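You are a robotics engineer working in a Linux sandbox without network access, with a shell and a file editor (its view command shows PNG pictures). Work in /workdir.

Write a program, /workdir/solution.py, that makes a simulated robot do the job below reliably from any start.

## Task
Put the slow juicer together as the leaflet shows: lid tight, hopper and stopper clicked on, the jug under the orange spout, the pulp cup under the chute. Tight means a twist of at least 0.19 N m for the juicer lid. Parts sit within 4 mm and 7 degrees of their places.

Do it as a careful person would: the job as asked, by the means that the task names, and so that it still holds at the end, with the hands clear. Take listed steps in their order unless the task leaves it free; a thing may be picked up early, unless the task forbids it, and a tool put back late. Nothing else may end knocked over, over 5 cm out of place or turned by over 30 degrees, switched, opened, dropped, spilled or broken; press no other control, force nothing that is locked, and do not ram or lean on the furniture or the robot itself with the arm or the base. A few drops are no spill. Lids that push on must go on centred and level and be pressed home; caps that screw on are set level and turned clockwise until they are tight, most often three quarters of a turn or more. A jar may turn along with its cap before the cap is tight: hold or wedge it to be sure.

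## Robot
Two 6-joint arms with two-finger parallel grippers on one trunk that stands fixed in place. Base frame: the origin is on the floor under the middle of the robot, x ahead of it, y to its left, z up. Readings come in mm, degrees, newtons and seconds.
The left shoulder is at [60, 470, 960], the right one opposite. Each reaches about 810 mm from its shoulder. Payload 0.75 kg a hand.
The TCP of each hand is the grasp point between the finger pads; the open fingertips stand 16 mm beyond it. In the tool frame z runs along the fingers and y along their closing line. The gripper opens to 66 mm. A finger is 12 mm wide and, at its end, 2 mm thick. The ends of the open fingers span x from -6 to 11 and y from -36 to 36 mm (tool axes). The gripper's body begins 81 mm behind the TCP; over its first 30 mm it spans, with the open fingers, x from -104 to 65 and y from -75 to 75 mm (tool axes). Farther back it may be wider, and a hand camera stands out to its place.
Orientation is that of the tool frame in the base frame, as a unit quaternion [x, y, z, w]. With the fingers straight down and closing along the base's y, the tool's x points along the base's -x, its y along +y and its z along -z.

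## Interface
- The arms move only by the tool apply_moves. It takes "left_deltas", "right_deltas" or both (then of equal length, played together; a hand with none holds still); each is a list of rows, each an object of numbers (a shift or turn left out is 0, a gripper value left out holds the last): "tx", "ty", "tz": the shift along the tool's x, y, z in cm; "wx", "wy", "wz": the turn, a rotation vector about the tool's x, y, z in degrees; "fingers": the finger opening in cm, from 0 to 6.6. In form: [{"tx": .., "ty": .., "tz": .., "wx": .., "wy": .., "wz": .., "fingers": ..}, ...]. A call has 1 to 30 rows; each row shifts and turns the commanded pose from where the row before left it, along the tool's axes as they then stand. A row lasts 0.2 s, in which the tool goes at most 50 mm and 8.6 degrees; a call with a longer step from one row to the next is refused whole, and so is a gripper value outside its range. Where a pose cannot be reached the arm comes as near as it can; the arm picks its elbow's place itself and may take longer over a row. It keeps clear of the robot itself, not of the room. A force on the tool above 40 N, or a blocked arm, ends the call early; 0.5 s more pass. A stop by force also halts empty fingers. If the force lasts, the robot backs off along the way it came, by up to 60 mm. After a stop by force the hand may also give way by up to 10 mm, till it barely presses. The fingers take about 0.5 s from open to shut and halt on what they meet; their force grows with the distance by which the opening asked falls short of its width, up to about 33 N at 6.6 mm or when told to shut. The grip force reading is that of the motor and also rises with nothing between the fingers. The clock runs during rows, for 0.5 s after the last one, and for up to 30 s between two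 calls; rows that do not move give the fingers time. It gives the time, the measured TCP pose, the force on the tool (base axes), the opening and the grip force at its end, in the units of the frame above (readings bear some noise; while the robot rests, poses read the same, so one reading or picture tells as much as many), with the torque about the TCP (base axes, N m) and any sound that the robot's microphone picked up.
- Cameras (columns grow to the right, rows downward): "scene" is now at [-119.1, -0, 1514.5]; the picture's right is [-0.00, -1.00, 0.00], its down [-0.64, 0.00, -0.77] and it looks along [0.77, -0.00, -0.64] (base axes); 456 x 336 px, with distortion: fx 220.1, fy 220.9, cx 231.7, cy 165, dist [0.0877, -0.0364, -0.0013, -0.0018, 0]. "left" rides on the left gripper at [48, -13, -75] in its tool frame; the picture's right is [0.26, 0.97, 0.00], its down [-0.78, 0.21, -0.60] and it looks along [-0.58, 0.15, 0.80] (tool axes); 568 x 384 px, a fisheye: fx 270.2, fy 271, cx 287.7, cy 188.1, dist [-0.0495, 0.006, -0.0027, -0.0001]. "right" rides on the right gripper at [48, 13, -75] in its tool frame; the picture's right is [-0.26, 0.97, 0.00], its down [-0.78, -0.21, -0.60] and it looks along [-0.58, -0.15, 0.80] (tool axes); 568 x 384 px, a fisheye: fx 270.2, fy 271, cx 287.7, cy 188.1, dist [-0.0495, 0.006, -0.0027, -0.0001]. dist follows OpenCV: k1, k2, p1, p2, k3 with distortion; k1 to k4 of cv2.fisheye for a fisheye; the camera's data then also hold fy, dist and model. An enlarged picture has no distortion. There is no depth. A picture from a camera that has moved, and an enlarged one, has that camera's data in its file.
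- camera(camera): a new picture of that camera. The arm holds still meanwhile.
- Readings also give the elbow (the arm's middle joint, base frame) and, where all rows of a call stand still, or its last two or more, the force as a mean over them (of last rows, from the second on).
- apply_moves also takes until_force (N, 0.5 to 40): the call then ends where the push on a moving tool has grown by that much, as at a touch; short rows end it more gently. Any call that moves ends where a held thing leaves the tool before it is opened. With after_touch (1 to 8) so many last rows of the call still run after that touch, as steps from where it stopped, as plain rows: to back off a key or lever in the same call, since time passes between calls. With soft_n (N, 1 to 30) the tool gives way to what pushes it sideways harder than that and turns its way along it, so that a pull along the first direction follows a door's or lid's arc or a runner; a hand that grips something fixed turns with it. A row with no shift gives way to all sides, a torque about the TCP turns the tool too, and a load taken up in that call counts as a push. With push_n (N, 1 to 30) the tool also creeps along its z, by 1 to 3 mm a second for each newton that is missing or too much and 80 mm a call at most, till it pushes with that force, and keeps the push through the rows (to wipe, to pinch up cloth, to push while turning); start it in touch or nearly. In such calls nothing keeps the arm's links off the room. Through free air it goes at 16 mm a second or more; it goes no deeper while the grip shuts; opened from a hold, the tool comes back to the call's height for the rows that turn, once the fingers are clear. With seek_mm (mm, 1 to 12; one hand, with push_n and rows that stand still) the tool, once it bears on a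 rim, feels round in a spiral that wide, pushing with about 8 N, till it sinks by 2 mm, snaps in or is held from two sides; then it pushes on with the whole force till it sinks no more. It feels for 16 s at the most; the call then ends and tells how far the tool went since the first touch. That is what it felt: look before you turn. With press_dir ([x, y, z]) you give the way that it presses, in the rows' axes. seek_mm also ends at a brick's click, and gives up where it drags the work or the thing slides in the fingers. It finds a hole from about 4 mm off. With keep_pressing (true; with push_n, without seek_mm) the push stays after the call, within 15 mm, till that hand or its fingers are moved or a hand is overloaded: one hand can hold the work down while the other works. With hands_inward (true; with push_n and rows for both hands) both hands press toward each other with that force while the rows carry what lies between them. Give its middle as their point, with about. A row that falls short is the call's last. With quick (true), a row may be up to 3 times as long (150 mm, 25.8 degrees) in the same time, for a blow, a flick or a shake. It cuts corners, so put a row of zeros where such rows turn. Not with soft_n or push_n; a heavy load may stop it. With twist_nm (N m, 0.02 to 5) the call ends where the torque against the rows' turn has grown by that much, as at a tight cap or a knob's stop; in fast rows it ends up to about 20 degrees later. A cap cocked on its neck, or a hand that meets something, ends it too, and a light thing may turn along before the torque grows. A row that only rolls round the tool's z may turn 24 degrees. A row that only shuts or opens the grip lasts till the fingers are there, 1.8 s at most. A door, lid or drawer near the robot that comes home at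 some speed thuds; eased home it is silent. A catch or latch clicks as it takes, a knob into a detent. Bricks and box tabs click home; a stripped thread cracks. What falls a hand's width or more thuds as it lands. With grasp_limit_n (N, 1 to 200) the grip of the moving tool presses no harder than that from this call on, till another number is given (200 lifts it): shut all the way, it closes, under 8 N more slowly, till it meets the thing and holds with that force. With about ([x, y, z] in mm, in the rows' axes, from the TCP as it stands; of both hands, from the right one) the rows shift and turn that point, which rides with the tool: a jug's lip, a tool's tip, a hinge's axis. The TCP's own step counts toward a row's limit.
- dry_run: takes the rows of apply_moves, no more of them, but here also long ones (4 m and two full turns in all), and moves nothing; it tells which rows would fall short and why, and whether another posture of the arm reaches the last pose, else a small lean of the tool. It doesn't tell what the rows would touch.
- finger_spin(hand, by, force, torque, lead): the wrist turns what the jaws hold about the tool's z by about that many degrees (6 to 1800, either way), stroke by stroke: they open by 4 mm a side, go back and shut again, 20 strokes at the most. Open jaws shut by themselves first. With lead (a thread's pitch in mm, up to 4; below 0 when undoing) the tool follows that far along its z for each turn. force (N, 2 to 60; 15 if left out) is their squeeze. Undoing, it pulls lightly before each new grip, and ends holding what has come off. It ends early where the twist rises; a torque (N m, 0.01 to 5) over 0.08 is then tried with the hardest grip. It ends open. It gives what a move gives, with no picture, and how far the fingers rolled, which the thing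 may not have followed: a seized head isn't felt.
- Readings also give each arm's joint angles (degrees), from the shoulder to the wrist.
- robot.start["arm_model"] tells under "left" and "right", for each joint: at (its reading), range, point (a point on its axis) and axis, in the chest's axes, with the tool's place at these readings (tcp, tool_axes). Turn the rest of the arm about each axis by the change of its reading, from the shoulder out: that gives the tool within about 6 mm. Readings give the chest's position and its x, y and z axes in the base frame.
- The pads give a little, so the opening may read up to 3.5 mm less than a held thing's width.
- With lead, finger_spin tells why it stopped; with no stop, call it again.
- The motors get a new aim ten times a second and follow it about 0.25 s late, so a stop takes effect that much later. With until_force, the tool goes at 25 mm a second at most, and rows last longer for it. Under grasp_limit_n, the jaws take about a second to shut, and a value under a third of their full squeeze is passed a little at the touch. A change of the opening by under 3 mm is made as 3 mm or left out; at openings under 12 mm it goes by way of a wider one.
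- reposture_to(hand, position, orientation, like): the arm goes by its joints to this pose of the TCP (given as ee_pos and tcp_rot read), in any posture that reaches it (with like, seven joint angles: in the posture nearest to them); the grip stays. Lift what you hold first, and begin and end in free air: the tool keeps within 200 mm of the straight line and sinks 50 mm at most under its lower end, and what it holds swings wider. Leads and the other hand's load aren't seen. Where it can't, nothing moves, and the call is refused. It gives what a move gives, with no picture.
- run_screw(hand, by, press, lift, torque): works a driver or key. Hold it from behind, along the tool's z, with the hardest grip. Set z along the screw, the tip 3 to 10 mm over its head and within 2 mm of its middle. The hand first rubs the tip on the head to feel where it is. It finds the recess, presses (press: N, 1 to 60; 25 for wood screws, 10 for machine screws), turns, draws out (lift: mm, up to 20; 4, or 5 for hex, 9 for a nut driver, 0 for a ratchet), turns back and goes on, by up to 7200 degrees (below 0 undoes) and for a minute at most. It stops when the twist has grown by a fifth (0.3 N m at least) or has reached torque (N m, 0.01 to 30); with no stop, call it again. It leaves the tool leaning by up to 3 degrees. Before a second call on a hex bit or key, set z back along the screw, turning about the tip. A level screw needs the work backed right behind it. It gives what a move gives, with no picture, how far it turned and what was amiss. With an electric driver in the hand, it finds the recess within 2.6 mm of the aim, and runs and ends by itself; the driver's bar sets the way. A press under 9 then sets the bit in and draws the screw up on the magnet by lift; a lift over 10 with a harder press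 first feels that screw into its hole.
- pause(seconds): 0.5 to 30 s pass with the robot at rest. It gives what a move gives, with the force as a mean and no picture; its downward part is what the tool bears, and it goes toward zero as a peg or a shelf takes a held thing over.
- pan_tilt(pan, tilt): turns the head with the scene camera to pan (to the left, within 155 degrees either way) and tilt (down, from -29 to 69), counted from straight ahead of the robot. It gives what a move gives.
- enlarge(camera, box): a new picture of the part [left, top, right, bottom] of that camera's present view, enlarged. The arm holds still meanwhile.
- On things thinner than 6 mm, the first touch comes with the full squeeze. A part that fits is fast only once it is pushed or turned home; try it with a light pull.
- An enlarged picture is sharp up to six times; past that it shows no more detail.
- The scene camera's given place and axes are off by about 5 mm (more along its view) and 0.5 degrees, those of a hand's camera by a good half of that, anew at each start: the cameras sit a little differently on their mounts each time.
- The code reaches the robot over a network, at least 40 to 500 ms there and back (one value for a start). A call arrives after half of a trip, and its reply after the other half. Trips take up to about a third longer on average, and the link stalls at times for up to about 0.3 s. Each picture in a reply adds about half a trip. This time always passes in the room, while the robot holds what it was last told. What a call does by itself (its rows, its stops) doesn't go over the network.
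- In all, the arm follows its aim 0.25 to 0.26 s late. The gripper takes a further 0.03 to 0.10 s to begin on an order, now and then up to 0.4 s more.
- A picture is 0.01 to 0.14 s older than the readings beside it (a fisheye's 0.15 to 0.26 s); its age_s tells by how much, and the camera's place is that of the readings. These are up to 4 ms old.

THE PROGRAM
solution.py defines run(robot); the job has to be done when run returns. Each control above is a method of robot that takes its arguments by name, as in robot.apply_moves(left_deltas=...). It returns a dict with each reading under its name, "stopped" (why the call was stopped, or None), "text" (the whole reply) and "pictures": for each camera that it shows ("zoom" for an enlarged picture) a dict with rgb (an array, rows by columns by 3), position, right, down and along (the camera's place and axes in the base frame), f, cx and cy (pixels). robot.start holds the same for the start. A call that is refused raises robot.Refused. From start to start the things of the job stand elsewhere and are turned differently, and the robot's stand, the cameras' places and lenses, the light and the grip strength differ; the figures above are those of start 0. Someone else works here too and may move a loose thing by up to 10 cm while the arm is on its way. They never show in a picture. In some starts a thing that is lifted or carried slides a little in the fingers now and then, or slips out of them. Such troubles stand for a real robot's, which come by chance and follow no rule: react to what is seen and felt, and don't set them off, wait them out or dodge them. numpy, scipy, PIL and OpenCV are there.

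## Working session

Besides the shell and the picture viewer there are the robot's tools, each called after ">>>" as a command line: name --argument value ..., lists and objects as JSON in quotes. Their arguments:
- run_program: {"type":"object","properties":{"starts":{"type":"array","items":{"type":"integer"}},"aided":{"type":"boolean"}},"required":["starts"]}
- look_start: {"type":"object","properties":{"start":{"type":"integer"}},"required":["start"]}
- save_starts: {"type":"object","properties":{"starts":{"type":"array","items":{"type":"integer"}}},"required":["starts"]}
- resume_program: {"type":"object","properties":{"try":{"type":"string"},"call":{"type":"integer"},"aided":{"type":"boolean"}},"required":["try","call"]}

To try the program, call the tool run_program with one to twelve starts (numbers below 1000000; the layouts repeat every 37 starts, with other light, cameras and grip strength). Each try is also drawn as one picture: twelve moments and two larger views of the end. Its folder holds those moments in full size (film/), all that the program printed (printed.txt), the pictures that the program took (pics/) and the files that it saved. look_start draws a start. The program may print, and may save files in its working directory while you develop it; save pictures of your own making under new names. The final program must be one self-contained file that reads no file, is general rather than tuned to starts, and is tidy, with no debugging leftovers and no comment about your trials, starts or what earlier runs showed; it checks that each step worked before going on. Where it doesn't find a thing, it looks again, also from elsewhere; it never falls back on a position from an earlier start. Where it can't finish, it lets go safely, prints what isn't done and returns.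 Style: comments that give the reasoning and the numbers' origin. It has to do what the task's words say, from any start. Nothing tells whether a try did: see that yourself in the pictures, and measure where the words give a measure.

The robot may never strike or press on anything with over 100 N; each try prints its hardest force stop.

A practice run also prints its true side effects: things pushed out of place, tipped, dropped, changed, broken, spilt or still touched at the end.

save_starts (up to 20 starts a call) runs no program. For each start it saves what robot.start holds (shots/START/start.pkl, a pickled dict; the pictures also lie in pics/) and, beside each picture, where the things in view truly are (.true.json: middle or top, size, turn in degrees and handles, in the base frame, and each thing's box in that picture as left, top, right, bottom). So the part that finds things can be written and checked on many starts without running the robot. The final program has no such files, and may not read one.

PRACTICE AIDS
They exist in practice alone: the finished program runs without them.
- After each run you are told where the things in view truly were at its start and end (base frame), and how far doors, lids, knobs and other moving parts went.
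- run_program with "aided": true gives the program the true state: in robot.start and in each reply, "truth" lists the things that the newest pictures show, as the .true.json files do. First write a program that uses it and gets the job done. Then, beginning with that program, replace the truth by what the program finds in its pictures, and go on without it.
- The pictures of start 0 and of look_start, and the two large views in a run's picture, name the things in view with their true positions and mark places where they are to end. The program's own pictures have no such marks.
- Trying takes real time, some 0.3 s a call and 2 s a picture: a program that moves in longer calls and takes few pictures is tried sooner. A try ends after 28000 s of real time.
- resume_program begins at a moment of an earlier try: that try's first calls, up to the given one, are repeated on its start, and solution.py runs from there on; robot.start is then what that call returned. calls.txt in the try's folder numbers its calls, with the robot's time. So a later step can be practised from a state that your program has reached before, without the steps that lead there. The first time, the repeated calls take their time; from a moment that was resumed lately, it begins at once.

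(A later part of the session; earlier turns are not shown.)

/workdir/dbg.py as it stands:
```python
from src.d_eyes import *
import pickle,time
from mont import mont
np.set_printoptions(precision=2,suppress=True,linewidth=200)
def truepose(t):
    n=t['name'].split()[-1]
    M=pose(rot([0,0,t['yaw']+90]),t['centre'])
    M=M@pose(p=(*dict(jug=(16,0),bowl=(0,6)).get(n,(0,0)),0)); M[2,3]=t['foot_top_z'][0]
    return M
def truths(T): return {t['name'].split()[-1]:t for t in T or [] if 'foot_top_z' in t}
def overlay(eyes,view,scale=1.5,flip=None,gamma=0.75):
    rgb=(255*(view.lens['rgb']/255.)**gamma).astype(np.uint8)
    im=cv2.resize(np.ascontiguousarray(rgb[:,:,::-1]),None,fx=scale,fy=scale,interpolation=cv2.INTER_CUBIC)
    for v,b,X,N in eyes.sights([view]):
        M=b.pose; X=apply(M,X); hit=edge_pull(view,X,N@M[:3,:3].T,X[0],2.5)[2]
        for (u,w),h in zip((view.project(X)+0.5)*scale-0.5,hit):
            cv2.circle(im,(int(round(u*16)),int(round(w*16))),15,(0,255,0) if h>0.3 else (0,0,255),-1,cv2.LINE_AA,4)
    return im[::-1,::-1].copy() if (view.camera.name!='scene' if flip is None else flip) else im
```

```bash
cd /workdir; cat src/g_job.py; cat trace_job.py; cat src/z_log.py; cat lg.sh; cat ed.py
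```

```text
from src.f_moves import *
# ----------------------------------------------------------------------------
# The job
# ----------------------------------------------------------------------------

# How the two parts that click are pressed: the opening of the fingers, the point of the tool that bears, and the pitch.
# The shut tips bear on the stopper's cap. The open fingers wedge in the hopper's rim, so that it is pressed evenly.
PRESSES = {"stopper": (0, np.array([3.6, 0, 16]), 20), "hopper": (66, np.array([11, 0, -4.0]), 35)}


def nearest(arms, M):
    return min(arms, key=lambda arm: norm(arm.shoulder - M[:3, 3]))


class Job(Hands):
    def __init__(self, robot):
        super().__init__(robot)
        self.fast = set()  # the parts that have clicked or are tight
        self.tries = dict.fromkeys(PARTS, 0)

    def seat(self, name):
        """Where a part belongs; while its base is not yet in place, where it will belong."""
        part = PARTS[name]
        base = self.things[part.base].pose if part.base == "motor" or self.sits(part.base, 8, 8) else self.seat(part.base)
        return base @ pose(p=part.seat)

    def sits(self, name, above=0.0, within=2.5):
        """Whether the part is at its place, or up to so many mm above it. The job allows 4 mm and 7 degrees."""
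        part, body = PARTS[name], self.things[name]
        if not (body.known and self.things["motor"].known):
            return False
        off = inv(self.seat(name)) @ body.pose
        turned = abs(wrap(yaw(off), part.period)) if part.period and name != "cage" else 0
        return norm(off[:3, 3] - np.clip(off[2, 3], 0, above) * UP) < within and max(lean(off), turned) < 1.8 * within

    def placed(self, name):
        return self.sits(name, PARTS[name].proud, min(2.4 + 0.4 * self.tries[name], 3.6))

    def done(self, name):
        return self.placed(name) and (name in self.fast or not PARTS[name].proud)

    def idle(self, arm):
        return self.arms[arm is self.arms[0]]

    def arms_for(self, name):
        """The arms that may put a part in its place. The stopper needs the left one to hold the bowl."""
        return self.arms[1:] if name == "stopper" else self.arms

    def shift(self, name):
        """Moves a part to a free spot from where it can be taken to its place."""
        body, seat, options = self.things[name], self.seat(name), []
        keep_free = [(SHAPES[other], self.seat(other)) for other in ("cup", "jug")]
        pair = nearest(self.arms, body.pose), nearest(self.arms_for(name), seat)
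        for spot in self.planner.spots(name, pair, keep_free)[:60:2]:
            for turn in (0, 0.5, 1) if PARTS[name].period else (1,):
                goal = spot @ spin(turn * yaw(body.pose))
                second = self.planner.best(self.arms_for(name), name, goal, seat, True)
                first = second and self.planner.best(self.arms, name, body.pose, goal, False)
                if first:
                    options.append((first.cost + second.cost, first, goal))
            if len(options) > 7 or any(option[0] < 4 for option in options):
                break
        if not options:
            raise Trouble(f"there is no way to move the {name}")
        _, way, goal = min(options, key=lambda option: option[0])
        self.pick(way.arm, name, way.grasp)
        self.set_down(way.arm, goal @ spin(way.turn))
        self.rest(way.arm)

    def in_the_way(self, name):
        """The loose parts that stand in this one's place."""
        P = apply(self.seat(name), SHAPES[name].skin(8))
        return [other for other, body in self.things.items() if other in PARTS and other != name and body.known
                and body.parent is None and not self.placed(other) and body.shape.dist(apply(inv(body.pose), P)).min() < 8]

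    def steady_bowl(self):
        """The bowl only stands on the motor and tips when its spout is pressed, so the left hand holds its far rim."""
        arm, bowl = self.arms[0], self.things["bowl"]
        way = self.planner.transfer(arm, "bowl", bowl.pose, bowl.pose, False,
                                    lambda holds: np.where(apply(holds, PAD[None])[..., 0, 1] > 45, 0, np.inf))
        if way is None:
            raise Trouble("the bowl cannot be held")
        self.take_hold(arm, "bowl", way.grasp)
        bowl.shake(six(0.7, 0.7))

    def insert(self, arm, name, turn):
        """Brings the part that the hand holds to its place and lets it go."""
        part, body = PARTS[name], self.things[name]

        def at(mm):
            return self.seat(name) @ pose(p=mm * UP) @ spin(turn) @ inv(body.relative)

        def foot():
            return body.relative[:3, 3]

        self.travel(arm, at(part.lead + 28))
        body.shake(six(1, 2), PAD)
        self.look(arm, body.pose[:3, 3], aside=True)
        end = part.drop or part.proud - 3
        for attempt in range(5):
            if body.support < FAINT or not self.things[part.base].known or self.in_the_way(name):
                raise Trouble(f"the {name} or its place is not as it was")
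            self.enter(arm, at, foot, part.lead)
            height = self.lower(arm, at, foot(), end)
            # A part that catches on an edge is twisted free. The auger stays on top of its six-sided shaft
            # until its socket is turned to fit.
            sense = min((1, -1), key=lambda s: strain(arm.reading_for(self.seat(name) @ spin(turn + 65 * s)
                                                                     @ inv(body.relative))[0]))
            for twist in [5 * sense] * 13 if name == "auger" else (3, -6, 3):
                if part.drop + part.proud + 3.5 < height < 30:
                    turn += twist
                    height = self.lower(arm, at, foot(), end)
            arm.relax()
            body.shake(six(1, 2), PAD)
            self.look(arm, body.pose[:3, 3], aside=True)
            if self.sits(name, part.drop + part.proud + 1, 3.5 if part.lead else 1.6 + 0.4 * attempt):
                break
        else:
            raise Trouble(f"the {name} does not go in")
        self.let_go(arm, part.width, UP)
        self.verify(arm, name)

    def verify(self, arm, name):
        """Looks whether a part that was let go is at its place; if so, it is reckoned as one with what carries it."""
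        part, body = PARTS[name], self.things[name]
        rest = pose(p=part.seat + (name not in self.fast) * part.proud * UP)
        body.ride(self.things[part.base])
        body.local = shifted(body.local, (rest[2, 3] - body.local[2, 3]) * UP)
        body.shake([1, 1, 2, 2, 2, 1] if part.lead else six(0, 0))
        self.look(arm, apply(body.pose, body.shape.middle), aside=True)
        if not self.placed(name) or body.support < FAINT:
            body.ride(None)
            raise Trouble(f"the {name} does not sit right")
        if part.lead:
            body.settle(rest @ spin(yaw(body.relative)), [0.6, 0.6, 0.5, 0.4, 0.4, 20])
        else:
            body.ride(None)

    def click(self, arm, name):
        """Presses a part that sits loosely, ever harder, until it is heard to snap home. That takes about 20 N."""
        body, (opening, point, pitch) = self.things[name], PRESSES[name]

        def at(mm):
            top = apply(body.pose, body.shape.box[1] * UP) + mm * UP
            heading = np.degrees(np.arctan2(*(top - arm.shoulder)[1::-1]))
            return pose(p=top) @ spin(heading) @ hinge(1, 180 - pitch) @ pose(p=-point)

        arm.grip(opening)
        self.travel(arm, at(35))
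        self.look(arm, body.pose[:3, 3], aside=True)
        self.enter(arm, at, lambda: point, 1)
        for force in (3, 8, 13, 18, 23, 28, 33):
            cut = arm.press(at(max(-arm.miss(at(0), point)[2], -3)), point, -force * UP)
            if "snap" in arm.reply["text"]:
                self.fast.add(name)
            if cut or name in self.fast or norm(arm.miss(at(0), point)[:3]) > 7:
                break
        self.draw_back(arm, UP)
        self.verify(arm, name)
        if name not in self.fast:
            raise Trouble(f"the {name} did not click")

    def tighten(self):
        """Turns the lid clockwise, stroke by stroke, until it has twice stopped the hand."""
        lid = self.things["lid"]
        (_, hold, swing), arm = min(((self.planner.stroke(arm), arm) for arm in self.arms), key=lambda o: o[0][0])
        if hold is None:
            raise Trouble("the lid cannot be turned")
        heading, stops, turned, squeeze = yaw(lid.pose), 0, 0, 14

        def at(angle, mm=0.0):
            return pose(p=lid.pose[:3, 3] + mm * UP) @ spin(heading - angle) @ hold

        self.rest(self.idle(arm))
        arm.grip(66)
        self.travel(arm, at(0, HOVER))
        self.look(arm, lid.pose[:3, 3], aside=True)
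        self.move(arm, arm.line(at(0)), 12)
        while stops < 2 and turned < 480:
            self.look(arm, lid.pose[:3, 3], aside=True)
            self.move(arm, [arm.steer(at(0), PAD, 0.8)], 8)
            arm.grip(0, 6, grasp_limit_n=squeeze)
            seated = self.sits("lid", within=1.2)
            cut = arm.run(arm.line(*[at(a, -a / 45) for a in np.arange(15, swing + 1, 15)], step=22), 25,
                          touching=True, twist_nm=0.24)
            angle = wrap(heading - yaw(arm.pose @ inv(hold)))
            turned += angle
            squeeze += 5 * (seated and not cut)
            LOG('   turn',round(turned),cut and cut[:60],arm.miss(at(angle),PAD),arm.reply[arm.side+'_torque'])
            arm.relax()
            arm.grip(66, 3, grasp_limit_n=200)
            lid.local = shifted(lid.relative, -min(angle / 45, max(lid.relative[2, 3] - PARTS["lid"].seat[2], 0)) * UP)
            self.belief.x[lid.slot] = 0
            lid.shake([0.5, 0.5, 1.5, 0.3, 0.3, 0])
            self.things["bowl"].shake([0.4, 0.4, 0.1, 0.2, 0.2, 1.5])
            self.move(arm, arm.line(*[at(a) for a in np.linspace(angle, 0, 7)[1:]], step=25), 30)
            stops += bool(cut) and self.sits("lid")
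        self.draw_back(arm, UP)
        if stops:
            self.fast.add("lid")
        self.verify(arm, "lid")
        if not stops:
            raise Trouble("the lid does not get tight")

    def fit(self, name):
        """Does what is still to do of one step of the leaflet."""
        body, (left, right), way = self.things[name], self.arms, None
        if not self.placed(name):
            self.fast.discard(name)
            for other in self.in_the_way(name):
                self.shift(other)
            way = self.planner.best(self.arms_for(name), name, body.pose, self.seat(name), True)
            if way is None or way.cost > 12:
                self.shift(name)
                way = body.known and self.planner.best(self.arms_for(name), name, body.pose, self.seat(name), True)
            if not way:
                raise Trouble(f"there is no way to bring the {name} to its place")
            self.pick(way.arm, name, way.grasp)
        if name == "stopper":
            self.steady_bowl()
        if way:
            self.insert(way.arm, name, way.turn)
        if name == "stopper":
            self.click(right, name)
            self.let_go(left, PARTS["bowl"].width, UP)
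        elif name == "hopper":
            arm = nearest(self.arms, body.pose)
            self.rest(self.idle(arm))
            self.click(arm, name)
        elif name == "lid":
            self.tighten()

    def recover(self):
        """Empties both hands without dropping anything, and draws them back."""
        for arm in sorted(self.arms, key=lambda arm: not arm.held):
            try:
                if arm.held:
                    self.set_down(arm, arm.taken_from)
                elif np.abs(arm.q - self.home(arm)).max() > 3:
                    self.let_go(arm, arm.opening, UP)
                self.rest(arm)
            except Trouble as trouble:
                print(f"While clearing the hands: {trouble}.")

    def next_step(self):
        return next((name for name in PARTS if not self.done(name) and self.tries[name] < 5), None)

    def begin(self):
        for arm in self.arms:  # they start high above everything
            self.move(arm, [self.home(arm)], 40)
        self.eyes.aim_head(55)

    def assemble(self):
        self.begin()
        self.work()

    def work(self):
        checked = False
        for _ in range(60):
            try:
                if self.missing() or not (self.next_step() or checked):
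                    self.survey()
                    checked = True
                name = self.next_step()
                if name is None:
                    break
                self.tries[name] += 1
                if not (self.things[name].known and self.things[PARTS[name].base].known):
                    raise Trouble(f"the {name} is not to be found")
                checked = False
                self.fit(name)
                for arm in self.arms:
                    self.rest(arm)
            except (Trouble, self.robot.Refused) as trouble:
                print(f"Trying again: {trouble}.")
                self.recover()
        for arm in self.arms:
            self.rest(arm)
        undone = [name for name in PARTS if not self.done(name)]
        print("Not done: " + ", ".join(undone) + "." if undone else "The juicer is put together.")


def run(robot):
    Job(robot).assemble()
"""Practice only: logs the steps of a job to log.txt and saves checkpoints."""
import functools, traceback
from harness import *
from src.g_job import *
import src.z_log as Z, src.g_job as G, src.f_moves as F, src.d_find as DF, src.e_plan as EP
def short(a):
    if isinstance(a,G.Arm): return a.side
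    if isinstance(a,np.ndarray): return str((a[:3,3] if a.shape==(4,4) else a).round(0)) if a.size<17 else '..'
    if callable(a): return ''
    if isinstance(a,list): return '['+','.join(map(short,a))+']'
    if isinstance(a,float): return f'{a:.1f}'
    return str(a)
def hook(cls,name,after=None,quiet=False):
    f=getattr(cls,name)
    @functools.wraps(f)
    def g(self,*a,**k):
        if not quiet: LOG(name,*map(short,a),k or '')
        Z.STATE['depth']+=1
        try: out=f(self,*a,**k)
        except Exception as e:
            if not getattr(e,'told',0): e.told=1; LOG('!!',repr(e))
            raise
        finally: Z.STATE['depth']-=1
        if after: after(self,out,*a)
        return out
    setattr(cls,name,g)
def off(J,n):
    p=PARTS[n]
    if not (J.things[n].known and J.things[p.base].known): return '?'
    o=inv(J.seat(n))@J.things[n].pose
    s=f'off {o[:3,3].round(1)} lean {lean(o):.1f} yaw {yaw(o):.0f} sup {J.things[n].support:.2f}/{J.things[p.base].support:.2f}'
    T=J.robot.truth
    if n in T and 'motor' in T:
        t=T[n]; s+=f' | true c-motor {(np.array(t["centre"])-T["motor"]["centre"]).round(1)[:2]} foot {t["foot_top_z"][0]} tilt {t["tilt"]}'
    return s
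def trace(J,pics=True,keep_=True):
    Z.STATE.update(file='log.txt',n=lambda:J.robot.n)
    os.environ['KEEP']='1' if keep_ else '0'
    if pics: spy(J)
    def surveyed(J,out):
        for n,b in J.things.items(): LOG('  ',(err(J,n) or f'{n} {b.pose[:3,3].round()} lean {lean(b.pose):.0f} sup {b.support:.2f}') if b.known else n+' MISSING')
    def looked(J,out,arm,*a):
        cur=getattr(J,'cur',None)
        if getattr(J,'cur2',None): cur=J.cur2
        if arm.held: cur=arm.held.name
        if cur and J.things[cur].known: LOG('  look',cur,off(J,cur) if norm((J.things[cur].pose-J.seat(cur))[:2,3])<20 else err(J,cur) or f'sup {J.things[cur].support:.2f}')
        else: LOG('  look',cur)
    hook(G.Job,'survey',surveyed); hook(G.Job,'look',looked,True)
    for n in 'shift steady_bowl insert verify click tighten recover pick enter let_go set_down'.split(): hook(G.Job,n)
    hook(G.Job,'take_hold',lambda J,o,arm,*a:LOG('  held',state(arm)),True)
    hook(G.Job,'lower',lambda J,o,arm,*a:LOG('  lowered to',round(o,1),'of',a[-1],'F',arm.force),True)
    hook(G.Job,'check',lambda J,o,*a:o and LOG('  GONE',[(b.name,round(b.support,2)) for b in o]),True)
    hook(EP.Planner,'best',lambda P,o,*a:Z.STATE['depth']==0 and LOG('  plan',a[1],o and f'{o.arm.side} cost {o.cost:.1f} turn {o.turn} pad {apply(o.grasp,PAD).round()} lean {180-lean(o.grasp):.0f}'),True)
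    hook(DF.Search,'find',lambda S,o,n:len(S.views)==2 and LOG('  refind',n,o),True)
    shift=G.Job.shift
    def shift2(J,name):
        J.cur2=name
        try: shift(J,name)
        finally: J.cur2=None
    G.Job.shift=shift2
    fit=G.Job.fit
    def fit2(J,name):
        J.cur=name; J.tries[name]-=1; save(J,f'{J.robot.n:04d}_{name}'); J.tries[name]+=1
        LOG('== FIT',name,'t',J.robot.last.get('t'),'cpu',round(time.process_time()),time.strftime('%H:%M:%S')); 
        if name==getattr(G,'STOP',None): raise SystemExit
        fit(J,name)
    G.Job.fit=fit2
def main(robot,resume=None,stop=None,exp=None,troubles=4,**k):
    G.STOP=stop
    J=load(robot,resume) if resume else G.Job(Tap(robot))
    trace(J,**k)
    said=[]
    def say(t):
        LOG('PRINT',t); said.append(t)
        if len(said)<=troubles or not t.startswith(('Trying','While')): print(t[:110])
        if len(said)==troubles and t.startswith(('Trying','While')): raise SystemExit
    G.print=F.print=say
    try:
        if exp:
            if not resume: J.begin(); J.survey()
            exp(J)
        else: J.work() if resume else J.assemble()
    except SystemExit: pass
    except Exception:
        LOG(traceback.format_exc()); print(traceback.format_exc()[-300:])
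    LOG('END t',J.robot.last.get('t'),'cpu',round(time.process_time()),time.strftime('%H:%M:%S'))
import os
STATE={'file':None,'depth':0,'n':lambda:0,'two':bool(os.environ.get('D'))}
def LOG(*a):
    if STATE['file']:
        with open(STATE['file'],'a') as f: print(f"[{STATE['n']():4d}]"+' '*STATE['depth'],*a,file=f)
    else: print(*a)
def LOG2(*a):
    if STATE['two']: LOG(*a)
f () 
{ 
    awk -v a=$2 -v b=$3 '{n=substr($0,2,4)+0} n>=a&&n<=b' runs/$1/log.txt | grep -v -E "^\[....\] +(enter|let_go|verify|plan .* None)" | sed 's/| true c-motor/|/; s/est-true//' | cut -c1-135
}
def sub(path,*pairs):
    s=open('/workdir/src/'+path+'.py' if '.' not in path else path).read()
    for a,b in zip(pairs[::2],pairs[1::2]):
        assert s.count(a)==1,(s.count(a),a[:70])
        s=s.replace(a,b)
    open('/workdir/src/'+path+'.py' if '.' not in path else path,'w').write(s)
def redo(path,name,new):
    "replace the def of this name (method or function)"
    import re
    p='/workdir/src/'+path+'.py'; s=open(p).read()
    m=re.search(r'^( *)def '+name+r'\(',s,re.M); ind=m.group(1)
    e=re.compile(r'^(?: {0,%d})\S'%len(ind),re.M).search(s,s.index('\n',m.start())+1)
    end=e.start() if e else len(s); tail=s[m.start():end]; blank=tail[len(tail.rstrip('\n')):]
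    s=s[:m.start()]+(new.strip('\n')+blank if new.strip() else '')+s[end:]
    open(p,'w').write(s)
```

```bash
cd /workdir; . ./lg.sh; ls runs | tail -12; for s in 0 2 3 5 7; do echo "--- $s"; grep -n -E "FIT|PRINT|END" runs/033_start$s/log.txt | cut -c1-110 | head -40; done
```

```text
031_start1
032_start1
033_start0
033_start2
033_start3
033_start4
033_start5
033_start7
034_start4
035_start13
035_start4
035_start5
--- 0
15:[  16] == FIT cup t 31.8 cpu 12 22:10:35
33:[  73] == FIT jug t 113.8 cpu 21 22:11:58
73:[ 194] == FIT sieve t 279.2 cpu 44 22:15:04
135:[ 250] END t 347.1 cpu 55 22:16:34
--- 2
15:[  16] == FIT cup t 33.4 cpu 14 22:10:20
45:[ 122] == FIT jug t 192.2 cpu 37 22:13:07
80:[ 230] == FIT sieve t 348.2 cpu 55 22:16:18
98:[ 286] == FIT bowl t 430.4 cpu 68 22:17:55
116:[ 344] == FIT stopper t 521.7 cpu 82 22:19:32
148:[ 415] == FIT stopper t 670.7 cpu 106 22:22:10
168:[ 459] == FIT stopper t 747.9 cpu 114 22:24:56
188:[ 498] == FIT stopper t 816.1 cpu 121 22:26:05
208:[ 541] == FIT stopper t 891.1 cpu 129 22:27:18
228:[ 582] == FIT cage t 963.9 cpu 137 22:28:31
234:[ 588] == FIT cage t 985.7 cpu 143 22:28:46
280:[ 778] == FIT cage t 1259.2 cpu 182 22:33:20
316:[ 932] == FIT strainer t 1479.1 cpu 218 22:36:49
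340:[1032] == FIT auger t 1626.0 cpu 237 22:39:05
378:[1184] == FIT lid t 1833.6 cpu 261 22:42:15
410:[1287] == FIT hopper t 2029.2 cpu 282 22:45:40
437:[1379] == FIT pusher t 2167.7 cpu 299 22:47:57
446:[1396] == FIT pusher t 2207.4 cpu 302 22:48:22
454:[1414] == FIT pusher t 2249.7 cpu 305 22:48:47
462:[1431] == FIT pusher t 2291.2 cpu 308 22:49:12
500:[1527] END t 2420.2 cpu 323 22:51:17
--- 3
15:[  16] == FIT cup t 32.6 cpu 12 22:10:18
39:[  98] == FIT jug t 146.2 cpu 29 22:12:22
60:[ 153] == FIT jug t 222.3 cpu 39 22:13:42
90:[ 251] == FIT sieve t 330.6 cpu 58 22:16:20
108:[ 311] == FIT bowl t 414.0 cpu 70 22:17:57
153:[ 473] == FIT stopper t 611.1 cpu 111 22:21:58
185:[ 538] == FIT stopper t 739.9 cpu 142 22:25:47
205:[ 577] == FIT stopper t 800.9 cpu 149 22:26:47
225:[ 616] == FIT stopper t 864.0 cpu 158 22:27:55
245:[ 654] == FIT stopper t 923.7 cpu 167 22:29:01
265:[ 692] == FIT cage t 983.6 cpu 174 22:30:04
283:[ 755] == FIT strainer t 1076.7 cpu 188 22:31:29
301:[ 823] == FIT auger t 1170.7 cpu 202 22:33:00
322:[ 885] == FIT lid t 1256.1 cpu 215 22:34:26
356:[ 992] == FIT hopper t 1440.1 cpu 243 22:37:50
383:[1089] == FIT pusher t 1575.3 cpu 257 22:39:52
415:[1162] END t 1661.1 cpu 269 22:41:12
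--- 5
15:[  16] == FIT cup t 31.2 cpu 12 22:10:19
39:[ 103] == FIT jug t 151.7 cpu 28 22:12:29
63:[ 189] == FIT sieve t 274.0 cpu 45 22:14:49
81:[ 240] == FIT bowl t 339.9 cpu 54 22:16:22
99:[ 295] == FIT stopper t 416.1 cpu 66 22:17:52
115:[ 322] == FIT stopper t 466.0 cpu 80 22:18:41
131:[ 347] == FIT stopper t 512.7 cpu 94 22:19:26
147:[ 373] == FIT stopper t 562.9 cpu 110 22:20:19
163:[ 400] == FIT stopper t 612.3 cpu 123 22:21:08
179:[ 426] == FIT cage t 659.5 cpu 136 22:22:01
203:[ 514] == FIT strainer t 767.6 cpu 152 22:25:19
221:[ 579] == FIT auger t 855.3 cpu 162 22:26:37
254:[ 648] == FIT auger t 962.7 cpu 175 22:28:29
262:[ 652] == FIT auger t 973.4 cpu 177 22:28:41
271:[ 661] == FIT auger t 991.7 cpu 180 22:28:55
280:[ 670] == FIT auger t 1005.1 cpu 182 22:29:04
289:[ 679] == FIT lid t 1018.6 cpu 184 22:29:14
314:[ 751] == FIT lid t 1132.2 cpu 197 22:30:53
321:[ 757] == FIT lid t 1142.1 cpu 199 22:31:00
328:[ 763] == FIT lid t 1151.3 cpu 201 22:31:07
335:[ 769] == FIT lid t 1160.8 cpu 203 22:31:14
342:[ 774] == FIT hopper t 1169.9 cpu 206 22:31:22
368:[ 840] == FIT hopper t 1269.0 cpu 217 22:32:55
375:[ 846] == FIT hopper t 1277.9 cpu 219 22:33:02
382:[ 852] == FIT hopper t 1287.4 cpu 221 22:33:09
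389:[ 858] == FIT hopper t 1296.4 cpu 223 22:33:16
396:[ 863] == FIT pusher t 1305.1 cpu 225 22:33:23
404:[ 869] == FIT pusher t 1314.7 cpu 227 22:33:31
412:[ 875] == FIT pusher t 1324.2 cpu 229 22:33:39
420:[ 881] == FIT pusher t 1333.8 cpu 232 22:33:46
428:[ 886] == FIT pusher t 1343.2 cpu 234 22:33:54
450:[ 901] END t 1359.7 cpu 238 22:34:08
--- 7
15:[  16] == FIT cup t 40.5 cpu 18 22:10:45
25:[  31] == FIT cup t 91.2 cpu 20 22:11:14
70:[ 173] == FIT cup t 317.6 cpu 50 22:15:47
115:[ 336] == FIT cup t 588.7 cpu 82 22:20:36
151:[ 468] == FIT jug t 802.6 cpu 106 22:25:33
175:[ 539] == FIT sieve t 921.0 cpu 120 22:27:13
199:[ 622] == FIT bowl t 1062.8 cpu 138 22:29:22
235:[ 729] == FIT stopper t 1245.0 cpu 165 22:32:07
251:[ 757] == FIT stopper t 1326.6 cpu 185 22:33:14
267:[ 786] == FIT stopper t 1408.0 cpu 204 22:34:19
283:[ 815] == FIT stopper t 1491.5 cpu 225 22:35:25
299:[ 843] == FIT stopper t 1572.8 cpu 246 22:36:29
315:[ 871] == FIT cage t 1651.9 cpu 264 22:37:31
333:[ 935] == FIT strainer t 1765.6 cpu 274 22:39:02
351:[ 997] == FIT auger t 1874.1 cpu 284 22:40:27
369:[1060] == FIT lid t 1983.3 cpu 294 22:41:55
391:[1118] == FIT lid t 2090.9 cpu 306 22:43:29
408:[1175] == FIT hopper t 2234.8 cpu 316 22:45:49
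435:[1265] == FIT pusher t 2398.6 cpu 332 22:48:09
443:[1283] == FIT pusher t 2447.4 cpu 333 22:48:34
451:[1299] == FIT pusher t 2492.7 cpu 334 22:48:57
459:[1315] == FIT pusher t 2537.4 cpu 335 22:49:18
467:[1332] == FIT pusher t 2585.1 cpu 337 22:49:42
489:[1356] END t 2629.8 cpu 338 22:50:09
```

```bash
cd /workdir; cat harness.py off.py see.py sends.py | head -150
```

```text
"""Practice only: call counting, checkpoints, overlays, truth."""
import sys, io, os
sys.path.insert(0,'/workdir')
from dbg import *
import src.b_parts as BP
KEYS={**{id(s):('S',n) for n,s in BP.SHAPES.items()},**{id(s):('F',n) for n,s in BP.FINGERS.items()}}
STD=('t:','chest','head','left joints','right joints')+tuple(h+'_'+k for h in('left','right') for k in('ee_pos','tcp_rot','wrist_force','mean force','torque','finger_gap','finger_force','joint angles','elbow'))
class Tap:
    def __init__(s,robot,n=0):
        s.robot,s.n,s.start,s.Refused=robot,n,robot.start,robot.Refused
        s.truth=truths(robot.start.get('truth')); s.last=robot.start; s.verbose=False; s.log=[]
    def __getattr__(s,name):
        def call(**kw):
            s.n+=1; r=getattr(s.robot,name)(**kw)
            s.truth.update(truths(r.get('truth')))
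            if 't' in r and 'left_ee_pos' in r: s.last=r
            extra=[l for l in r['text'].split('\n') if l and not l.startswith(STD+('stop',))]
            if name not in('camera','enlarge') and (extra or r['stopped']): LOG(f'   >> {name}',(r['stopped'] or '')[:75],extra)
            return r
        return call
def save(job,tag):
    class P(pickle.Pickler):
        def persistent_id(s,o):
            if o is job.robot: return ('R',0)
            return KEYS.get(id(o))
    with open(f'ck_{tag}.pkl','wb') as f: pickle.dump(job.robot.n,f); P(f).dump(job)
def keep(job,views):
    class P(pickle.Pickler):
        def persistent_id(s,o):
            if o is job.robot: return ('R',0)
            if isinstance(o,View): 
                return ('V',{**o.lens,'rgb':np.uint8(np.round(o.lens['rgb']))},o.pose,o.on_camera,o.camera.name if o.camera else None) if o in views else ('V',{**o.lens,'rgb':np.zeros_like(o.lens['rgb'][...,:1],shape=(1,1,3)),'size':o.size},o.pose,o.on_camera,o.camera.name if o.camera else None)
            return KEYS.get(id(o))
    with open(f'look{job.robot.n:04d}.pkl','wb') as f: P(f).dump((job,views,job.robot.truth))
def fetch(path):
    made=[]
    class U(pickle.Unpickler):
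        def persistent_load(s,k):
            if k[0]=='V':
                v=View(k[1]); v.pose,v.on_camera=k[2],k[3]; v.size=k[1].get('size',v.size); made.append((v,k[4])); return v
            return None if k[0]=='R' else (BP.SHAPES if k[0]=='S' else BP.FINGERS)[k[1]]
    job,views,truth=U(open(path,'rb')).load()
    cams={'scene':job.eyes.head,**{a.side:a.camera for a in job.arms}}
    for v,c in made: v.camera=cams.get(c)
    class R: pass
    job.robot=R(); job.robot.truth=truth
    return job,views
def load(robot,path):
    with open(path,'rb') as f:
        tap=Tap(robot,pickle.load(f))
        class U(pickle.Unpickler):
            def persistent_load(s,k): return tap if k[0]=='R' else (BP.SHAPES if k[0]=='S' else BP.FINGERS)[k[1]]
        return U(f).load()
def spy(job):
    "save an overlay of every registration"
    import src.d_eyes as DE
    if hasattr(DE.Eyes,'plain'): return
    DE.Eyes.plain=DE.Eyes.register
    def register(self,views,only=None):
        if only: return self.plain(views,only)
        if os.environ.get('KEEP','1')=='1': keep(job,views)
        out=self.plain(views)
        return out
    DE.Eyes.register=register
def from_truth(job):
    T=job.robot.truth
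    for n,b in job.things.items():
        if n in T: b.put(truepose(T[n]),[.7,.7,.2,.1,.1,.5] if n in('motor','board') else [2,2,.3,.3,.3,2])
def err(job,n):
    b=job.things[n]; t=job.robot.truth.get(n)
    if t is None: return ''
    M=b.pose; c=apply(M,b.shape.middle*[0,0,1]+{'jug':(-16,0,0),'bowl':(0,-6,0)}.get(n,(0,0,0)))
    return f'{n}: est-true {(c-t["centre"]).round(1)} lean {lean(M):.1f}/{t["tilt"]} yaw {yaw(M):.1f}/{wrap(t["yaw"]+90):.0f} foot {M[2,3]:.1f}/{t["foot_top_z"][0]} sup {b.support:.2f}'
def state(a): return f'gap {a.opening} grip {a.reply[a.side+"_finger_force"]} F {a.force} q {a.q.round(1)}'

def watch_runs():
    "log every arm.run for the friction statistics"
    import src.c_arm as CA
    if hasattr(CA.Arm,'plain'): return
    CA.Arm.plain=CA.Arm.run
    def run(self,path,*a,**k):
        q0,w0=self.q.copy(),self.aim.copy(); out=self.plain(path,*a,**k)
        with open('runs.txt','a') as f: print(self.robot.n,self.side,int(k.get('touching',False)),*np.r_[q0,w0,path[-1],self.q,self.bias,self.drag].round(3),file=f)
        return out
    CA.Arm.run=run
watch_runs()
def watch_sends():
    import src.c_arm as CA
    if hasattr(CA.Arm,'plainsend'): return
    CA.Arm.plainsend=CA.Arm.send
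    def send(self,rows,**k):
        out=self.plainsend(rows,**k)
        with open('sends.txt','a') as f: print(self.robot.n,int(self.side=='left'),int(self.held is not None),len(rows),*np.r_[self.aim,self.q,self.force,self.reply[self.side+'_torque'],self.reply[self.side+'_joint angles']].round(3),file=f)
        return out
    CA.Arm.send=send
watch_sends()
"offline: load a checkpoint without a robot"
from trace_job import *
class Dummy:
    start={}; Refused=RuntimeError
def ck(path): return load(Dummy(),path)
"python3 see.py RUN call [pre]: overlay of a kept look -> tmp/m.jpg"
import sys,glob
from off import *
run=sys.argv[1]; ims=[]
for n in sys.argv[2].split(','):
    f=min(glob.glob(f'runs/{run}/look*.pkl'),key=lambda f:abs(int(f[-8:-4])-int(n)))
    J,views=fetch(f)
    if len(sys.argv)<4: seen=J.eyes.register(views); print(f,{b.name:(k,round(float(b.support),2)) for b,k in seen.items()})
    ims+=[overlay(J.eyes,v,min(1.0,900/v.size[0])) for v in views]
mont(ims,'tmp/m.jpg',min(len(ims),3))
"python3 sends.py RUN first last [name]: joints, lag and believed place after each send"
import sys,glob
from off import *
run,a,b=sys.argv[1],int(sys.argv[2]),int(sys.argv[3])
d=np.loadtxt(f'runs/{run}/sends.txt'); d=d[(d[:,0]>=a)&(d[:,0]<=b)]
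f=max(f for f in glob.glob(f'runs/{run}/look*.pkl') if int(f[-8:-4])<=max(a,int(sys.argv[5]) if len(sys.argv)>5 else 0))
J,views=fetch(f); J.eyes.register(views); print(f)
for r in d:
    arm=J.arms[0 if r[1] else 1]; arm.q=r[10:16]
    p=(inv(J.seat(sys.argv[4]))@J.things[sys.argv[4]].pose)[:3,3] if len(sys.argv)>4 and sys.argv[4]!='-' else arm.pose[:3,3]
    print(int(r[0]),arm.side[0],int(r[3]),r[10:16].round(1),(r[10:16]-r[4:10]).round(1),p.round(1),r[16:19].round())
```

```bash
cd /workdir; . ./lg.sh; f 033_start0 194 250 | head -50; echo; f 033_start5 579 652 | head -40
```

```text
[ 194] == FIT sieve t 279.2 cpu 44 22:15:04
[ 194]   plan sieve right cost 0.5 turn 0 pad [-36. -10.  26.] lean 20
[ 194] pick right sieve [-37.  -8.  36.] 
[ 199]     look sieve sieve:  [-1.3  2.8 -0.3] lean 0.0/0 yaw 0.1/-103 foot 756.7/757.0 sup 0.91
[ 202]     look sieve sieve:  [-1.3  2.8 -0.3] lean 0.1/0 yaw 0.1/-103 foot 756.7/757.0 sup 0.93
[ 205]    held gap 10.0 grip 33.5 F [-0.6 -0.7 -0.1] q [ 44.4  37.3 100.1 -19.7  55.1 133.9]
[ 208]    look sieve sieve:  [-0.9  2.4 -0.3] lean 2.6/3 yaw 1.6/-101 foot 796.7/795.0 sup 0.97
[ 208] insert right sieve 0 
[ 212]    look sieve off [ 1.6 -1.7 50. ] lean 0.4 yaw -0 sup 0.90/0.83 | [   3. -115.] foot 878.0 tilt 0
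[ 216]     look sieve off [ 0.1 -2.6 26.7] lean 0.2 yaw -0 sup 0.95/0.80 | [   2. -116.] foot 855.0 tilt 0
[ 223]     look sieve off [ 2.1  0.9 28.1] lean 0.5 yaw 0 sup 0.94/0.79 | [   4. -112.] foot 856.0 tilt 1
[ 230]     look sieve off [ 1.5  0.7 28.5] lean 1.7 yaw -2 sup 0.94/0.81 | [   3. -113.] foot 855.0 tilt 2
[ 239]    lowered to 0.3 of -3.0 F [0.  1.7 9. ]
[ 243]    look sieve off [1.3 1.  0.9] lean 0.8 yaw 0 sup 0.94/0.80 | [   3. -112.] foot 829.0 tilt 1
[ 249]      GONE [('jug', np.float32(0.21))]
[ 250]      refind jug False
[ 250]     look sieve
[ 250]   !! TypeError("'NoneType' object is not subscriptable")
[ 250] Traceback (most recent call last):
[ 250] END t 347.1 cpu 55 22:16:34

[ 579] == FIT auger t 855.3 cpu 162 22:26:37
[ 579]   plan auger left cost 0.5 turn -30 pad [-0. -0. 68.] lean 20
[ 579] pick left auger [-1.  0. 78.] 
[ 583]     look auger auger:  [0.9 4.6 0.9] lean 0.2/0 yaw 0.1/-88 foot 757.4/757.0 sup 0.75
[ 586]     look auger auger:  [0.8 4.5 0.9] lean 0.3/0 yaw 0.1/-88 foot 757.4/757.0 sup 0.74
[ 589]    held gap 15.8 grip 32.8 F [ 1.8 -0.3  0.7] q [-19.7  37.9  88.6   2.4  30.2 -10.6]
[ 592]    look auger auger:  [1.4 4.6 1.1] lean 0.7/1 yaw 0.1/-88 foot 792.6/791.0 sup 0.69
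[ 592] insert left auger -30 
[ 596]    look auger off [-0.5 -0.4 97.2] lean 0.4 yaw -29 sup 0.66/0.74 | [0. 0.] foot 988.0 tilt 1
[ 600]     look auger off [ 2.6  2.4 70.8] lean 0.6 yaw -30 sup 0.62/0.77 | [3. 2.] foot 962.0 tilt 2
[ 609]     look auger off [ 1.3 -0.9 80.5] lean 0.7 yaw -30 sup 0.65/0.75 | [2. 0.] foot 971.0 tilt 2
[ 615]     look auger off [ 0.7  0.1 79.1] lean 0.4 yaw -29 sup 0.64/0.77 | [1. 1.] foot 970.0 tilt 1
[ 628]    lowered to 25.8 of -3.0 F [ 10.5 -11.8   5.7]
[ 630]    lowered to 22.5 of -3.0 F [ 1.4 -2.6  7.6]
[ 633]    lowered to 14.7 of -3.0 F [  9.2 -11.6   4.5]
[ 634]    lowered to 14.5 of -3.0 F [-5.7  2.8  2.7]
[ 635]    lowered to 14.1 of -3.0 F [-12.9  11.1  -1.4]
[ 636]    lowered to 14.0 of -3.0 F [-9.   8.2  0.7]
[ 637]    lowered to 13.9 of -3.0 F [-10.7   9.6  -1.7]
[ 638]    lowered to 14.2 of -3.0 F [-14.4  11.9  -3. ]
[ 639]    lowered to 14.2 of -3.0 F [-13.6   8.8  -1.7]
[ 640]    lowered to 14.0 of -3.0 F [-14.    9.2  -3.4]
[ 641]    lowered to 14.2 of -3.0 F [-16.4  11.2  -3.2]
[ 642]    lowered to 14.1 of -3.0 F [-15.4   9.6  -3.5]
[ 643]    lowered to 13.8 of -3.0 F [-16.1  11.4  -2.7]
[ 644]    lowered to 14.1 of -3.0 F [-17.6  10.7  -2.9]
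[ 648]    look auger off [-0.1 -2.4 13.8] lean 0.1 yaw -94 sup 0.76/0.80 | [ 0. -1.] foot 905.0 tilt 1
[ 648]   !! Trouble('the left hand cannot reach')
[ 648] recover 
[ 648]  set_down left [544. 310. 757.] 
[ 648]   !! Trouble('no free way for the left hand')
[ 648] == FIT auger t 962.7 cpu 175 22:28:29
[ 648]   plan auger left cost 0.1 turn 270 pad [ 0.  0. 68.] lean 30
[ 648] pick left auger [-2. -2. 78.] 
[ 652]     look auger auger:  [-13.9  16.4  53.8] lean 24.9/0 yaw -30.8/-135 foot 963.8/906.0 sup 0.36
[ 652]   !! Trouble('the auger is not where it was')
[ 652] recover 
[ 652]  set_down left [544. 310. 757.] 
[ 652]   !! Trouble('the left hand cannot reach')
[ 652] == FIT auger t 973.4 cpu 177 22:28:41
```

```bash
cd /workdir; . ./lg.sh; f 033_start2 582 932 | head -80; f 033_start7 1060 1175
```

```text
[ 582] == FIT cage t 963.9 cpu 137 22:28:31
[ 582] shift cage 
[ 582]  !! Trouble('there is no way to move the cage')
[ 582] recover 
[ 588] == FIT cage t 985.7 cpu 143 22:28:46
[ 588]   plan cage left cost 8.1 turn 0 pad [14. 51. 58.] lean 50
[ 588] pick left cage [ 5. 53. 63.] 
[ 593]     look cage cage:  [ 5.9 -2.2  0.1] lean 0.2/0 yaw -4.7/-5 foot 757.1/757.0 sup 0.87
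[ 596]     look cage cage:  [ 5.8 -2.2  0.2] lean 0.2/0 yaw -4.7/-5 foot 757.2/757.0 sup 0.87
[ 600]    held gap 3.4 grip 32.7 F [ 3.5 -2.5 -0.6] q [-29.3  65.3  53.   34.7  15.2 143.3]
[ 603]    look cage cage:  [ 8.  -5.3 -0.4] lean 2.3/2 yaw -4.1/-12 foot 790.6/789.0 sup 0.58
[ 603] insert left cage 0 
[ 608]    look cage off [ -0.7  -2.1 103.4] lean 1.4 yaw 1 sup 0.49/0.81 | [-2.  3.] foot 990.0 tilt 3
[ 612]     look cage off [ 1.3 -0.6 80.4] lean 0.8 yaw 0 sup 0.49/0.80 | [1. 4.] foot 968.0 tilt 2
[ 620]     look cage off [-0.3 -0.9 80.1] lean 1.0 yaw -0 sup 0.52/0.81 | [-1.  3.] foot 968.0 tilt 2
[ 628]     look cage off [-0.1 -1.  80.4] lean 2.4 yaw 1 sup 0.65/0.81 | [-1.  2.] foot 967.0 tilt 3
[ 634]    lowered to 53.8 of 21 F [  8.  -14.4   1.8]
[ 638]    look cage off [ 1.7 -0.6 55.3] lean 0.8 yaw 2 sup 0.69/0.77 | [1. 1.] foot 944.0 tilt 1
[ 642]     look cage off [-0.2 -1.8 76.7] lean 0.2 yaw 0 sup 0.74/0.78 | [-1. -1.] foot 967.0 tilt 0
[ 650]     look cage off [-1.3 -1.4 79.3] lean 0.4 yaw -0 sup 0.75/0.81 | [-2. -1.] foot 969.0 tilt 0
[ 658]     look cage off [-0.5 -1.8 78.1] lean 0.2 yaw 0 sup 0.74/0.80 | [-1. -1.] foot 968.0 tilt 0
[ 663]    lowered to 58.8 of 21 F [  8.6 -13.2   2.5]
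[ 667]    look cage off [ 2.  -1.5 58. ] lean 0.4 yaw 0 sup 0.70/0.72 | [ 1. -1.] foot 948.0 tilt 1
[ 671]     look cage off [ 1.4 -0.9 77.2] lean 0.1 yaw 0 sup 0.74/0.78 | [1. 0.] foot 967.0 tilt 0
[ 678]     look cage off [-0.7 -1.5 78.4] lean 0.3 yaw 0 sup 0.74/0.78 | [-1. -1.] foot 968.0 tilt 0
[ 683]     look cage off [-1.1 -1.4 77.5] lean 0.3 yaw -0 sup 0.75/0.79 | [-2. -1.] foot 967.0 tilt 0
[ 693]    lowered to 31.0 of 21 F [ 0.4 -2.   3.7]
[ 697]    look cage off [ 1.  -1.5 30.7] lean 0.1 yaw 0 sup 0.65/0.75 | [ 1. -1.] foot 921.0 tilt 0
[ 701]     look cage off [ 0.1 -1.  73.5] lean 0.4 yaw 0 sup 0.74/0.77 | [0. 0.] foot 963.0 tilt 0
[ 708]     look cage off [-1.1 -1.8 74.2] lean 0.4 yaw 0 sup 0.74/0.78 | [-1. -1.] foot 964.0 tilt 0
[ 716]     look cage off [-0.1 -1.8 75.4] lean 0.3 yaw 1 sup 0.73/0.78 | [-1. -1.] foot 965.0 tilt 0
[ 724]    lowered to 51.6 of 21 F [ 1.6 -2.6  3.8]
[ 728]    look cage off [-0.4 -1.4 50.2] lean 0.3 yaw 0 sup 0.72/0.75 | [-1. -1.] foot 940.0 tilt 0
[ 732]     look cage off [-2.4 -0.7 75.4] lean 0.4 yaw 0 sup 0.75/0.78 | [-3.  0.] foot 965.0 tilt 0
[ 740]     look cage off [-1.1 -1.5 78.6] lean 0.3 yaw 0 sup 0.75/0.79 | [-2. -1.] foot 968.0 tilt 0
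[ 748]     look cage off [-0.6 -1.8 80.2] lean 0.6 yaw 0 sup 0.74/0.80 | [-1. -1.] foot 969.0 tilt 1
[ 760]    lowered to 47.8 of 21 F [ 1.6 -2.1  4.8]
[ 764]    look cage off [ 0.6 -1.4 44.8] lean 0.5 yaw 0 sup 0.68/0.73 | [ 0. -1.] foot 934.0 tilt 1
[ 764]  !! Trouble('the cage does not go in')
[ 764] recover 
[ 764]  set_down left [674. 107. 757.] 
[ 767]     look cage cage:  [ 5.7 -2.7  0.1] lean 0.4/1 yaw -4.8/-15 foot 789.1/788.0 sup 0.81
[ 770]     lowered to 0.8 of -2.5 F [-12.1   7.2   6.8]
[ 775]     look cage cage:  [ 5.9 -2.4  0.3] lean 0.2/0 yaw -5.1/-15 foot 757.3/757.0 sup 0.80
[ 778] == FIT cage t 1259.2 cpu 182 22:33:20
[ 778]   plan cage left cost 8.0 turn 0 pad [14. 51. 58.] lean 50
[ 778] pick left cage [ 5. 53. 63.] 
[ 783]     look cage cage:  [ 6.  -2.6  0.3] lean 0.3/0 yaw -5.2/-15 foot 757.3/757.0 sup 0.79
[ 786]     look cage cage:  [ 5.9 -2.5  0.3] lean 0.3/0 yaw -5.1/-15 foot 757.3/757.0 sup 0.80
[ 788]    held gap 3.7 grip 32.8 F [ 1.5  0.2 -0.6] q [-29.4  65.8  51.3  29.   16.2 149.4]
[ 791]    look cage cage:  [ 5.6 -2.3  0.6] lean 0.9/1 yaw -7.3/-18 foot 790.6/789.0 sup 0.80
[ 791] insert left cage 0 
[ 796]    look cage off [  2.4  -1.9 103.1] lean 0.8 yaw 1 sup 0.74/0.80 | [ 1. -1.] foot 992.0 tilt 1
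[ 800]     look cage off [-0.2 -0.3 74.8] lean 0.5 yaw 0 sup 0.75/0.78 | [-1.  0.] foot 965.0 tilt 0
[ 805]     look cage off [-1.  -1.4 75.6] lean 0.3 yaw 1 sup 0.74/0.78 | [-1. -1.] foot 965.0 tilt 0
[ 811]     look cage off [-0.4 -1.5 74.6] lean 0.7 yaw 1 sup 0.73/0.76 | [-1. -1.] foot 964.0 tilt 1
[ 824]    lowered to 40.6 of 21 F [ 1.4 -0.6  4.1]
[ 828]    look cage off [-0.4 -1.6 39.7] lean 0.2 yaw -0 sup 0.66/0.74 | [-1. -1.] foot 930.0 tilt 0
[ 832]     look cage off [ 0.3  0.7 77.6] lean 0.2 yaw 0 sup 0.75/0.78 | [0. 1.] foot 967.0 tilt 0
[ 839]     look cage off [-1.3 -1.7 81.5] lean 0.7 yaw 0 sup 0.74/0.80 | [-2. -1.] foot 971.0 tilt 1
[ 846]     look cage off [-1.2 -1.5 81.6] lean 0.6 yaw 0 sup 0.74/0.80 | [-2. -1.] foot 971.0 tilt 1
[ 857]    lowered to 40.0 of 21 F [ 0.5 -1.3  4.3]
[ 861]    look cage off [-0.  -1.6 39.7] lean 0.3 yaw 0 sup 0.66/0.75 | [-1. -1.] foot 929.0 tilt 0
[ 865]     look cage off [-0.6 -1.4 76.2] lean 0.1 yaw 0 sup 0.74/0.78 | [-1. -1.] foot 966.0 tilt 0
[ 872]     look cage off [-0.7 -1.6 77. ] lean 0.3 yaw 0 sup 0.74/0.79 | [-1. -1.] foot 967.0 tilt 0
[ 880]     look cage off [-0.3 -1.6 81. ] lean 0.4 yaw 0 sup 0.74/0.80 | [-1. -1.] foot 970.0 tilt 0
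[ 886]    lowered to 58.9 of 21 F [  9.8 -15.6   1.3]
[ 890]    look cage off [ 1.2 -1.6 57.7] lean 0.5 yaw 0 sup 0.70/0.77 | [ 1. -1.] foot 947.0 tilt 1
[ 894]     look cage off [ 0.7 -1.6 81.7] lean 0.4 yaw 0 sup 0.73/0.81 | [ 0. -1.] foot 971.0 tilt 1
[ 900]     look cage off [-1.  -1.5 80.4] lean 0.5 yaw -0 sup 0.74/0.81 | [-2. -1.] foot 970.0 tilt 0
[ 907]     look cage off [-1.7 -1.5 79.8] lean 0.4 yaw -0 sup 0.74/0.80 | [-2. -1.] foot 970.0 tilt 0
[ 919]    lowered to 21.8 of 21 F [ 0.9 -3.   3.4]
[ 923]    look cage off [-1.2  0.1 20.4] lean 0.3 yaw 0 sup 0.65/0.80 | [-1.  1.] foot 911.0 tilt 0
[ 929]     look cage off [ 0.9  0.4 -0.5] lean 0.1 yaw 1 sup 0.55/0.80 | [1. 1.] foot 890.0 tilt 0
[ 932] == FIT strainer t 1479.1 cpu 218 22:36:49
[ 932]   plan strainer left cost 6.6 turn 15 pad [-50.   0.  66.] lean 50
[ 932] pick left strainer [-50.   9.  71.] 
[1060] == FIT lid t 1983.3 cpu 294 22:41:55
[1060]   plan lid right cost 1.2 turn 15 pad [-0.  0. 50.] lean 40
[1060] pick right lid [-3. -3. 59.] 
[1064]     look lid lid:  [-4.   0.5  0. ] lean 0.2/0 yaw -0.0/0 foot 757.0/757.0 sup 0.95
[1067]     look lid lid:  [-4.2  0.5  0.1] lean 0.2/0 yaw -0.0/0 foot 757.1/757.0 sup 0.90
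[1070]    held gap 49.1 grip 32.5 F [-3.7 -0.9  0.2] q [ 26.4  57.5  63.8  34.5  26.2 -48.3]
[1073]    look lid lid:  [-4.   0.5  0.1] lean 0.4/0 yaw 0.0/0 foot 793.1/793.0 sup 0.87
[1073] insert right lid 15 
[1077]    look lid off [ 4.5 -6.1 43.5] lean 1.2 yaw 14 sup 0.67/0.85 | [ 3. -6.] foot 989.0 tilt 1
[1081]     look lid off [ 1.3 -0.1 20.6] lean 0.3 yaw 15 sup 0.84/0.88 | [ 1. -1.] foot 966.0 tilt 0
[1087]     look lid off [ 0.7  0.7 23.7] lean 1.1 yaw 14 sup 0.84/0.88 | [1. 0.] foot 968.0 tilt 1
[1094]     look lid off [ 0.9  1.1 24.2] lean 0.7 yaw 15 sup 0.83/0.88 | [1. 0.] foot 969.0 tilt 1
[1102]    lowered to 7.5 of 4 F [-10.7 -13.7  -3.9]
[1106]    look lid off [0.2 0.5 7.4] lean 0.2 yaw 15 sup 0.85/0.88 | [0. 0.] foot 953.0 tilt 0
[1112]     look lid off [0.3 0.1 7.5] lean 0.3 yaw 15 sup 0.85/0.88 | [0. 0.] foot 953.0 tilt 0
[1112] tighten 
[1113]  !! Trouble('the right hand cannot reach')
[1113] recover 
[1118] == FIT lid t 2090.9 cpu 306 22:43:29
[1118] tighten 
[1124]    look lid off [ 0.3 -0.   7.4] lean 0.3 yaw 15 sup 0.82/0.88 | [0. 0.] foot 953.0 tilt 0
[1128]    look lid off [ 0.2 -0.1  7.4] lean 0.2 yaw 15 sup 0.84/0.87 | [0. 0.] foot 953.0 tilt 0
[1131]     turn 104 None [-1.6  -1.65  4.7   0.1   0.17  0.  ] [-0.01, -0.21, 0.15]
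[1137]    look lid off [-0.3 -0.2  5. ] lean 0.2 yaw 15 sup 0.84/0.92 | [0. 0.] foot 951.0 tilt 0
[1140]     turn 209 None [-2.72 -3.45  1.93  0.1   0.28  0.  ] [-0.02, -0.01, 0.16]
[1146]    look lid off [-0.3 -0.2  2.3] lean 0.2 yaw 15 sup 0.82/0.92 | [0. 0.] foot 948.0 tilt 0
[1149]     turn 312 None [-2.46 -2.3   1.84  0.39 -0.23 -0.  ] [-0.08, -0.37, 0.49]
[1155]    look lid off [-0.3 -0.2 -0.1] lean 0.2 yaw 15 sup 0.84/0.92 | [0. 0.] foot 946.0 tilt 0
[1158]     >> apply_moves stopped in row 6 (left hand): the torque grew by the amount asked; the commanded pose is now the measured one
[1158]     turn 326 stopped in row 6 (left hand): the torque grew by the amount  [ 2.07 -1.58  0.31  0.35 -0.18 -0.  ] [-0.38, -0.14, -
[1164]    look lid off [-0.2 -0.2 -0.2] lean 0.3 yaw 15 sup 0.83/0.93 | [0. 0.] foot 946.0 tilt 0
[1167]     >> apply_moves stopped in row 5 (left hand): the torque grew by the amount asked; the commanded pose is now the measured one
[1167]     turn 339 stopped in row 5 (left hand): the torque grew by the amount  [ 1.24 -0.39  0.57  0.27 -0.04  0.  ] [-0.27, -0.02, -
[1174]     look lid off [-0.1 -0.3  0. ] lean 0.2 yaw 15 sup 0.83/0.93 | [0. 0.] foot 946.0 tilt 0
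[1175] == FIT hopper t 2234.8 cpu 316 22:45:49
[1175]   plan hopper right cost 2.1 turn -45 pad [-44. -12.  44.] lean 50
[1175] pick right hopper [-42. -18.  52.] 
```

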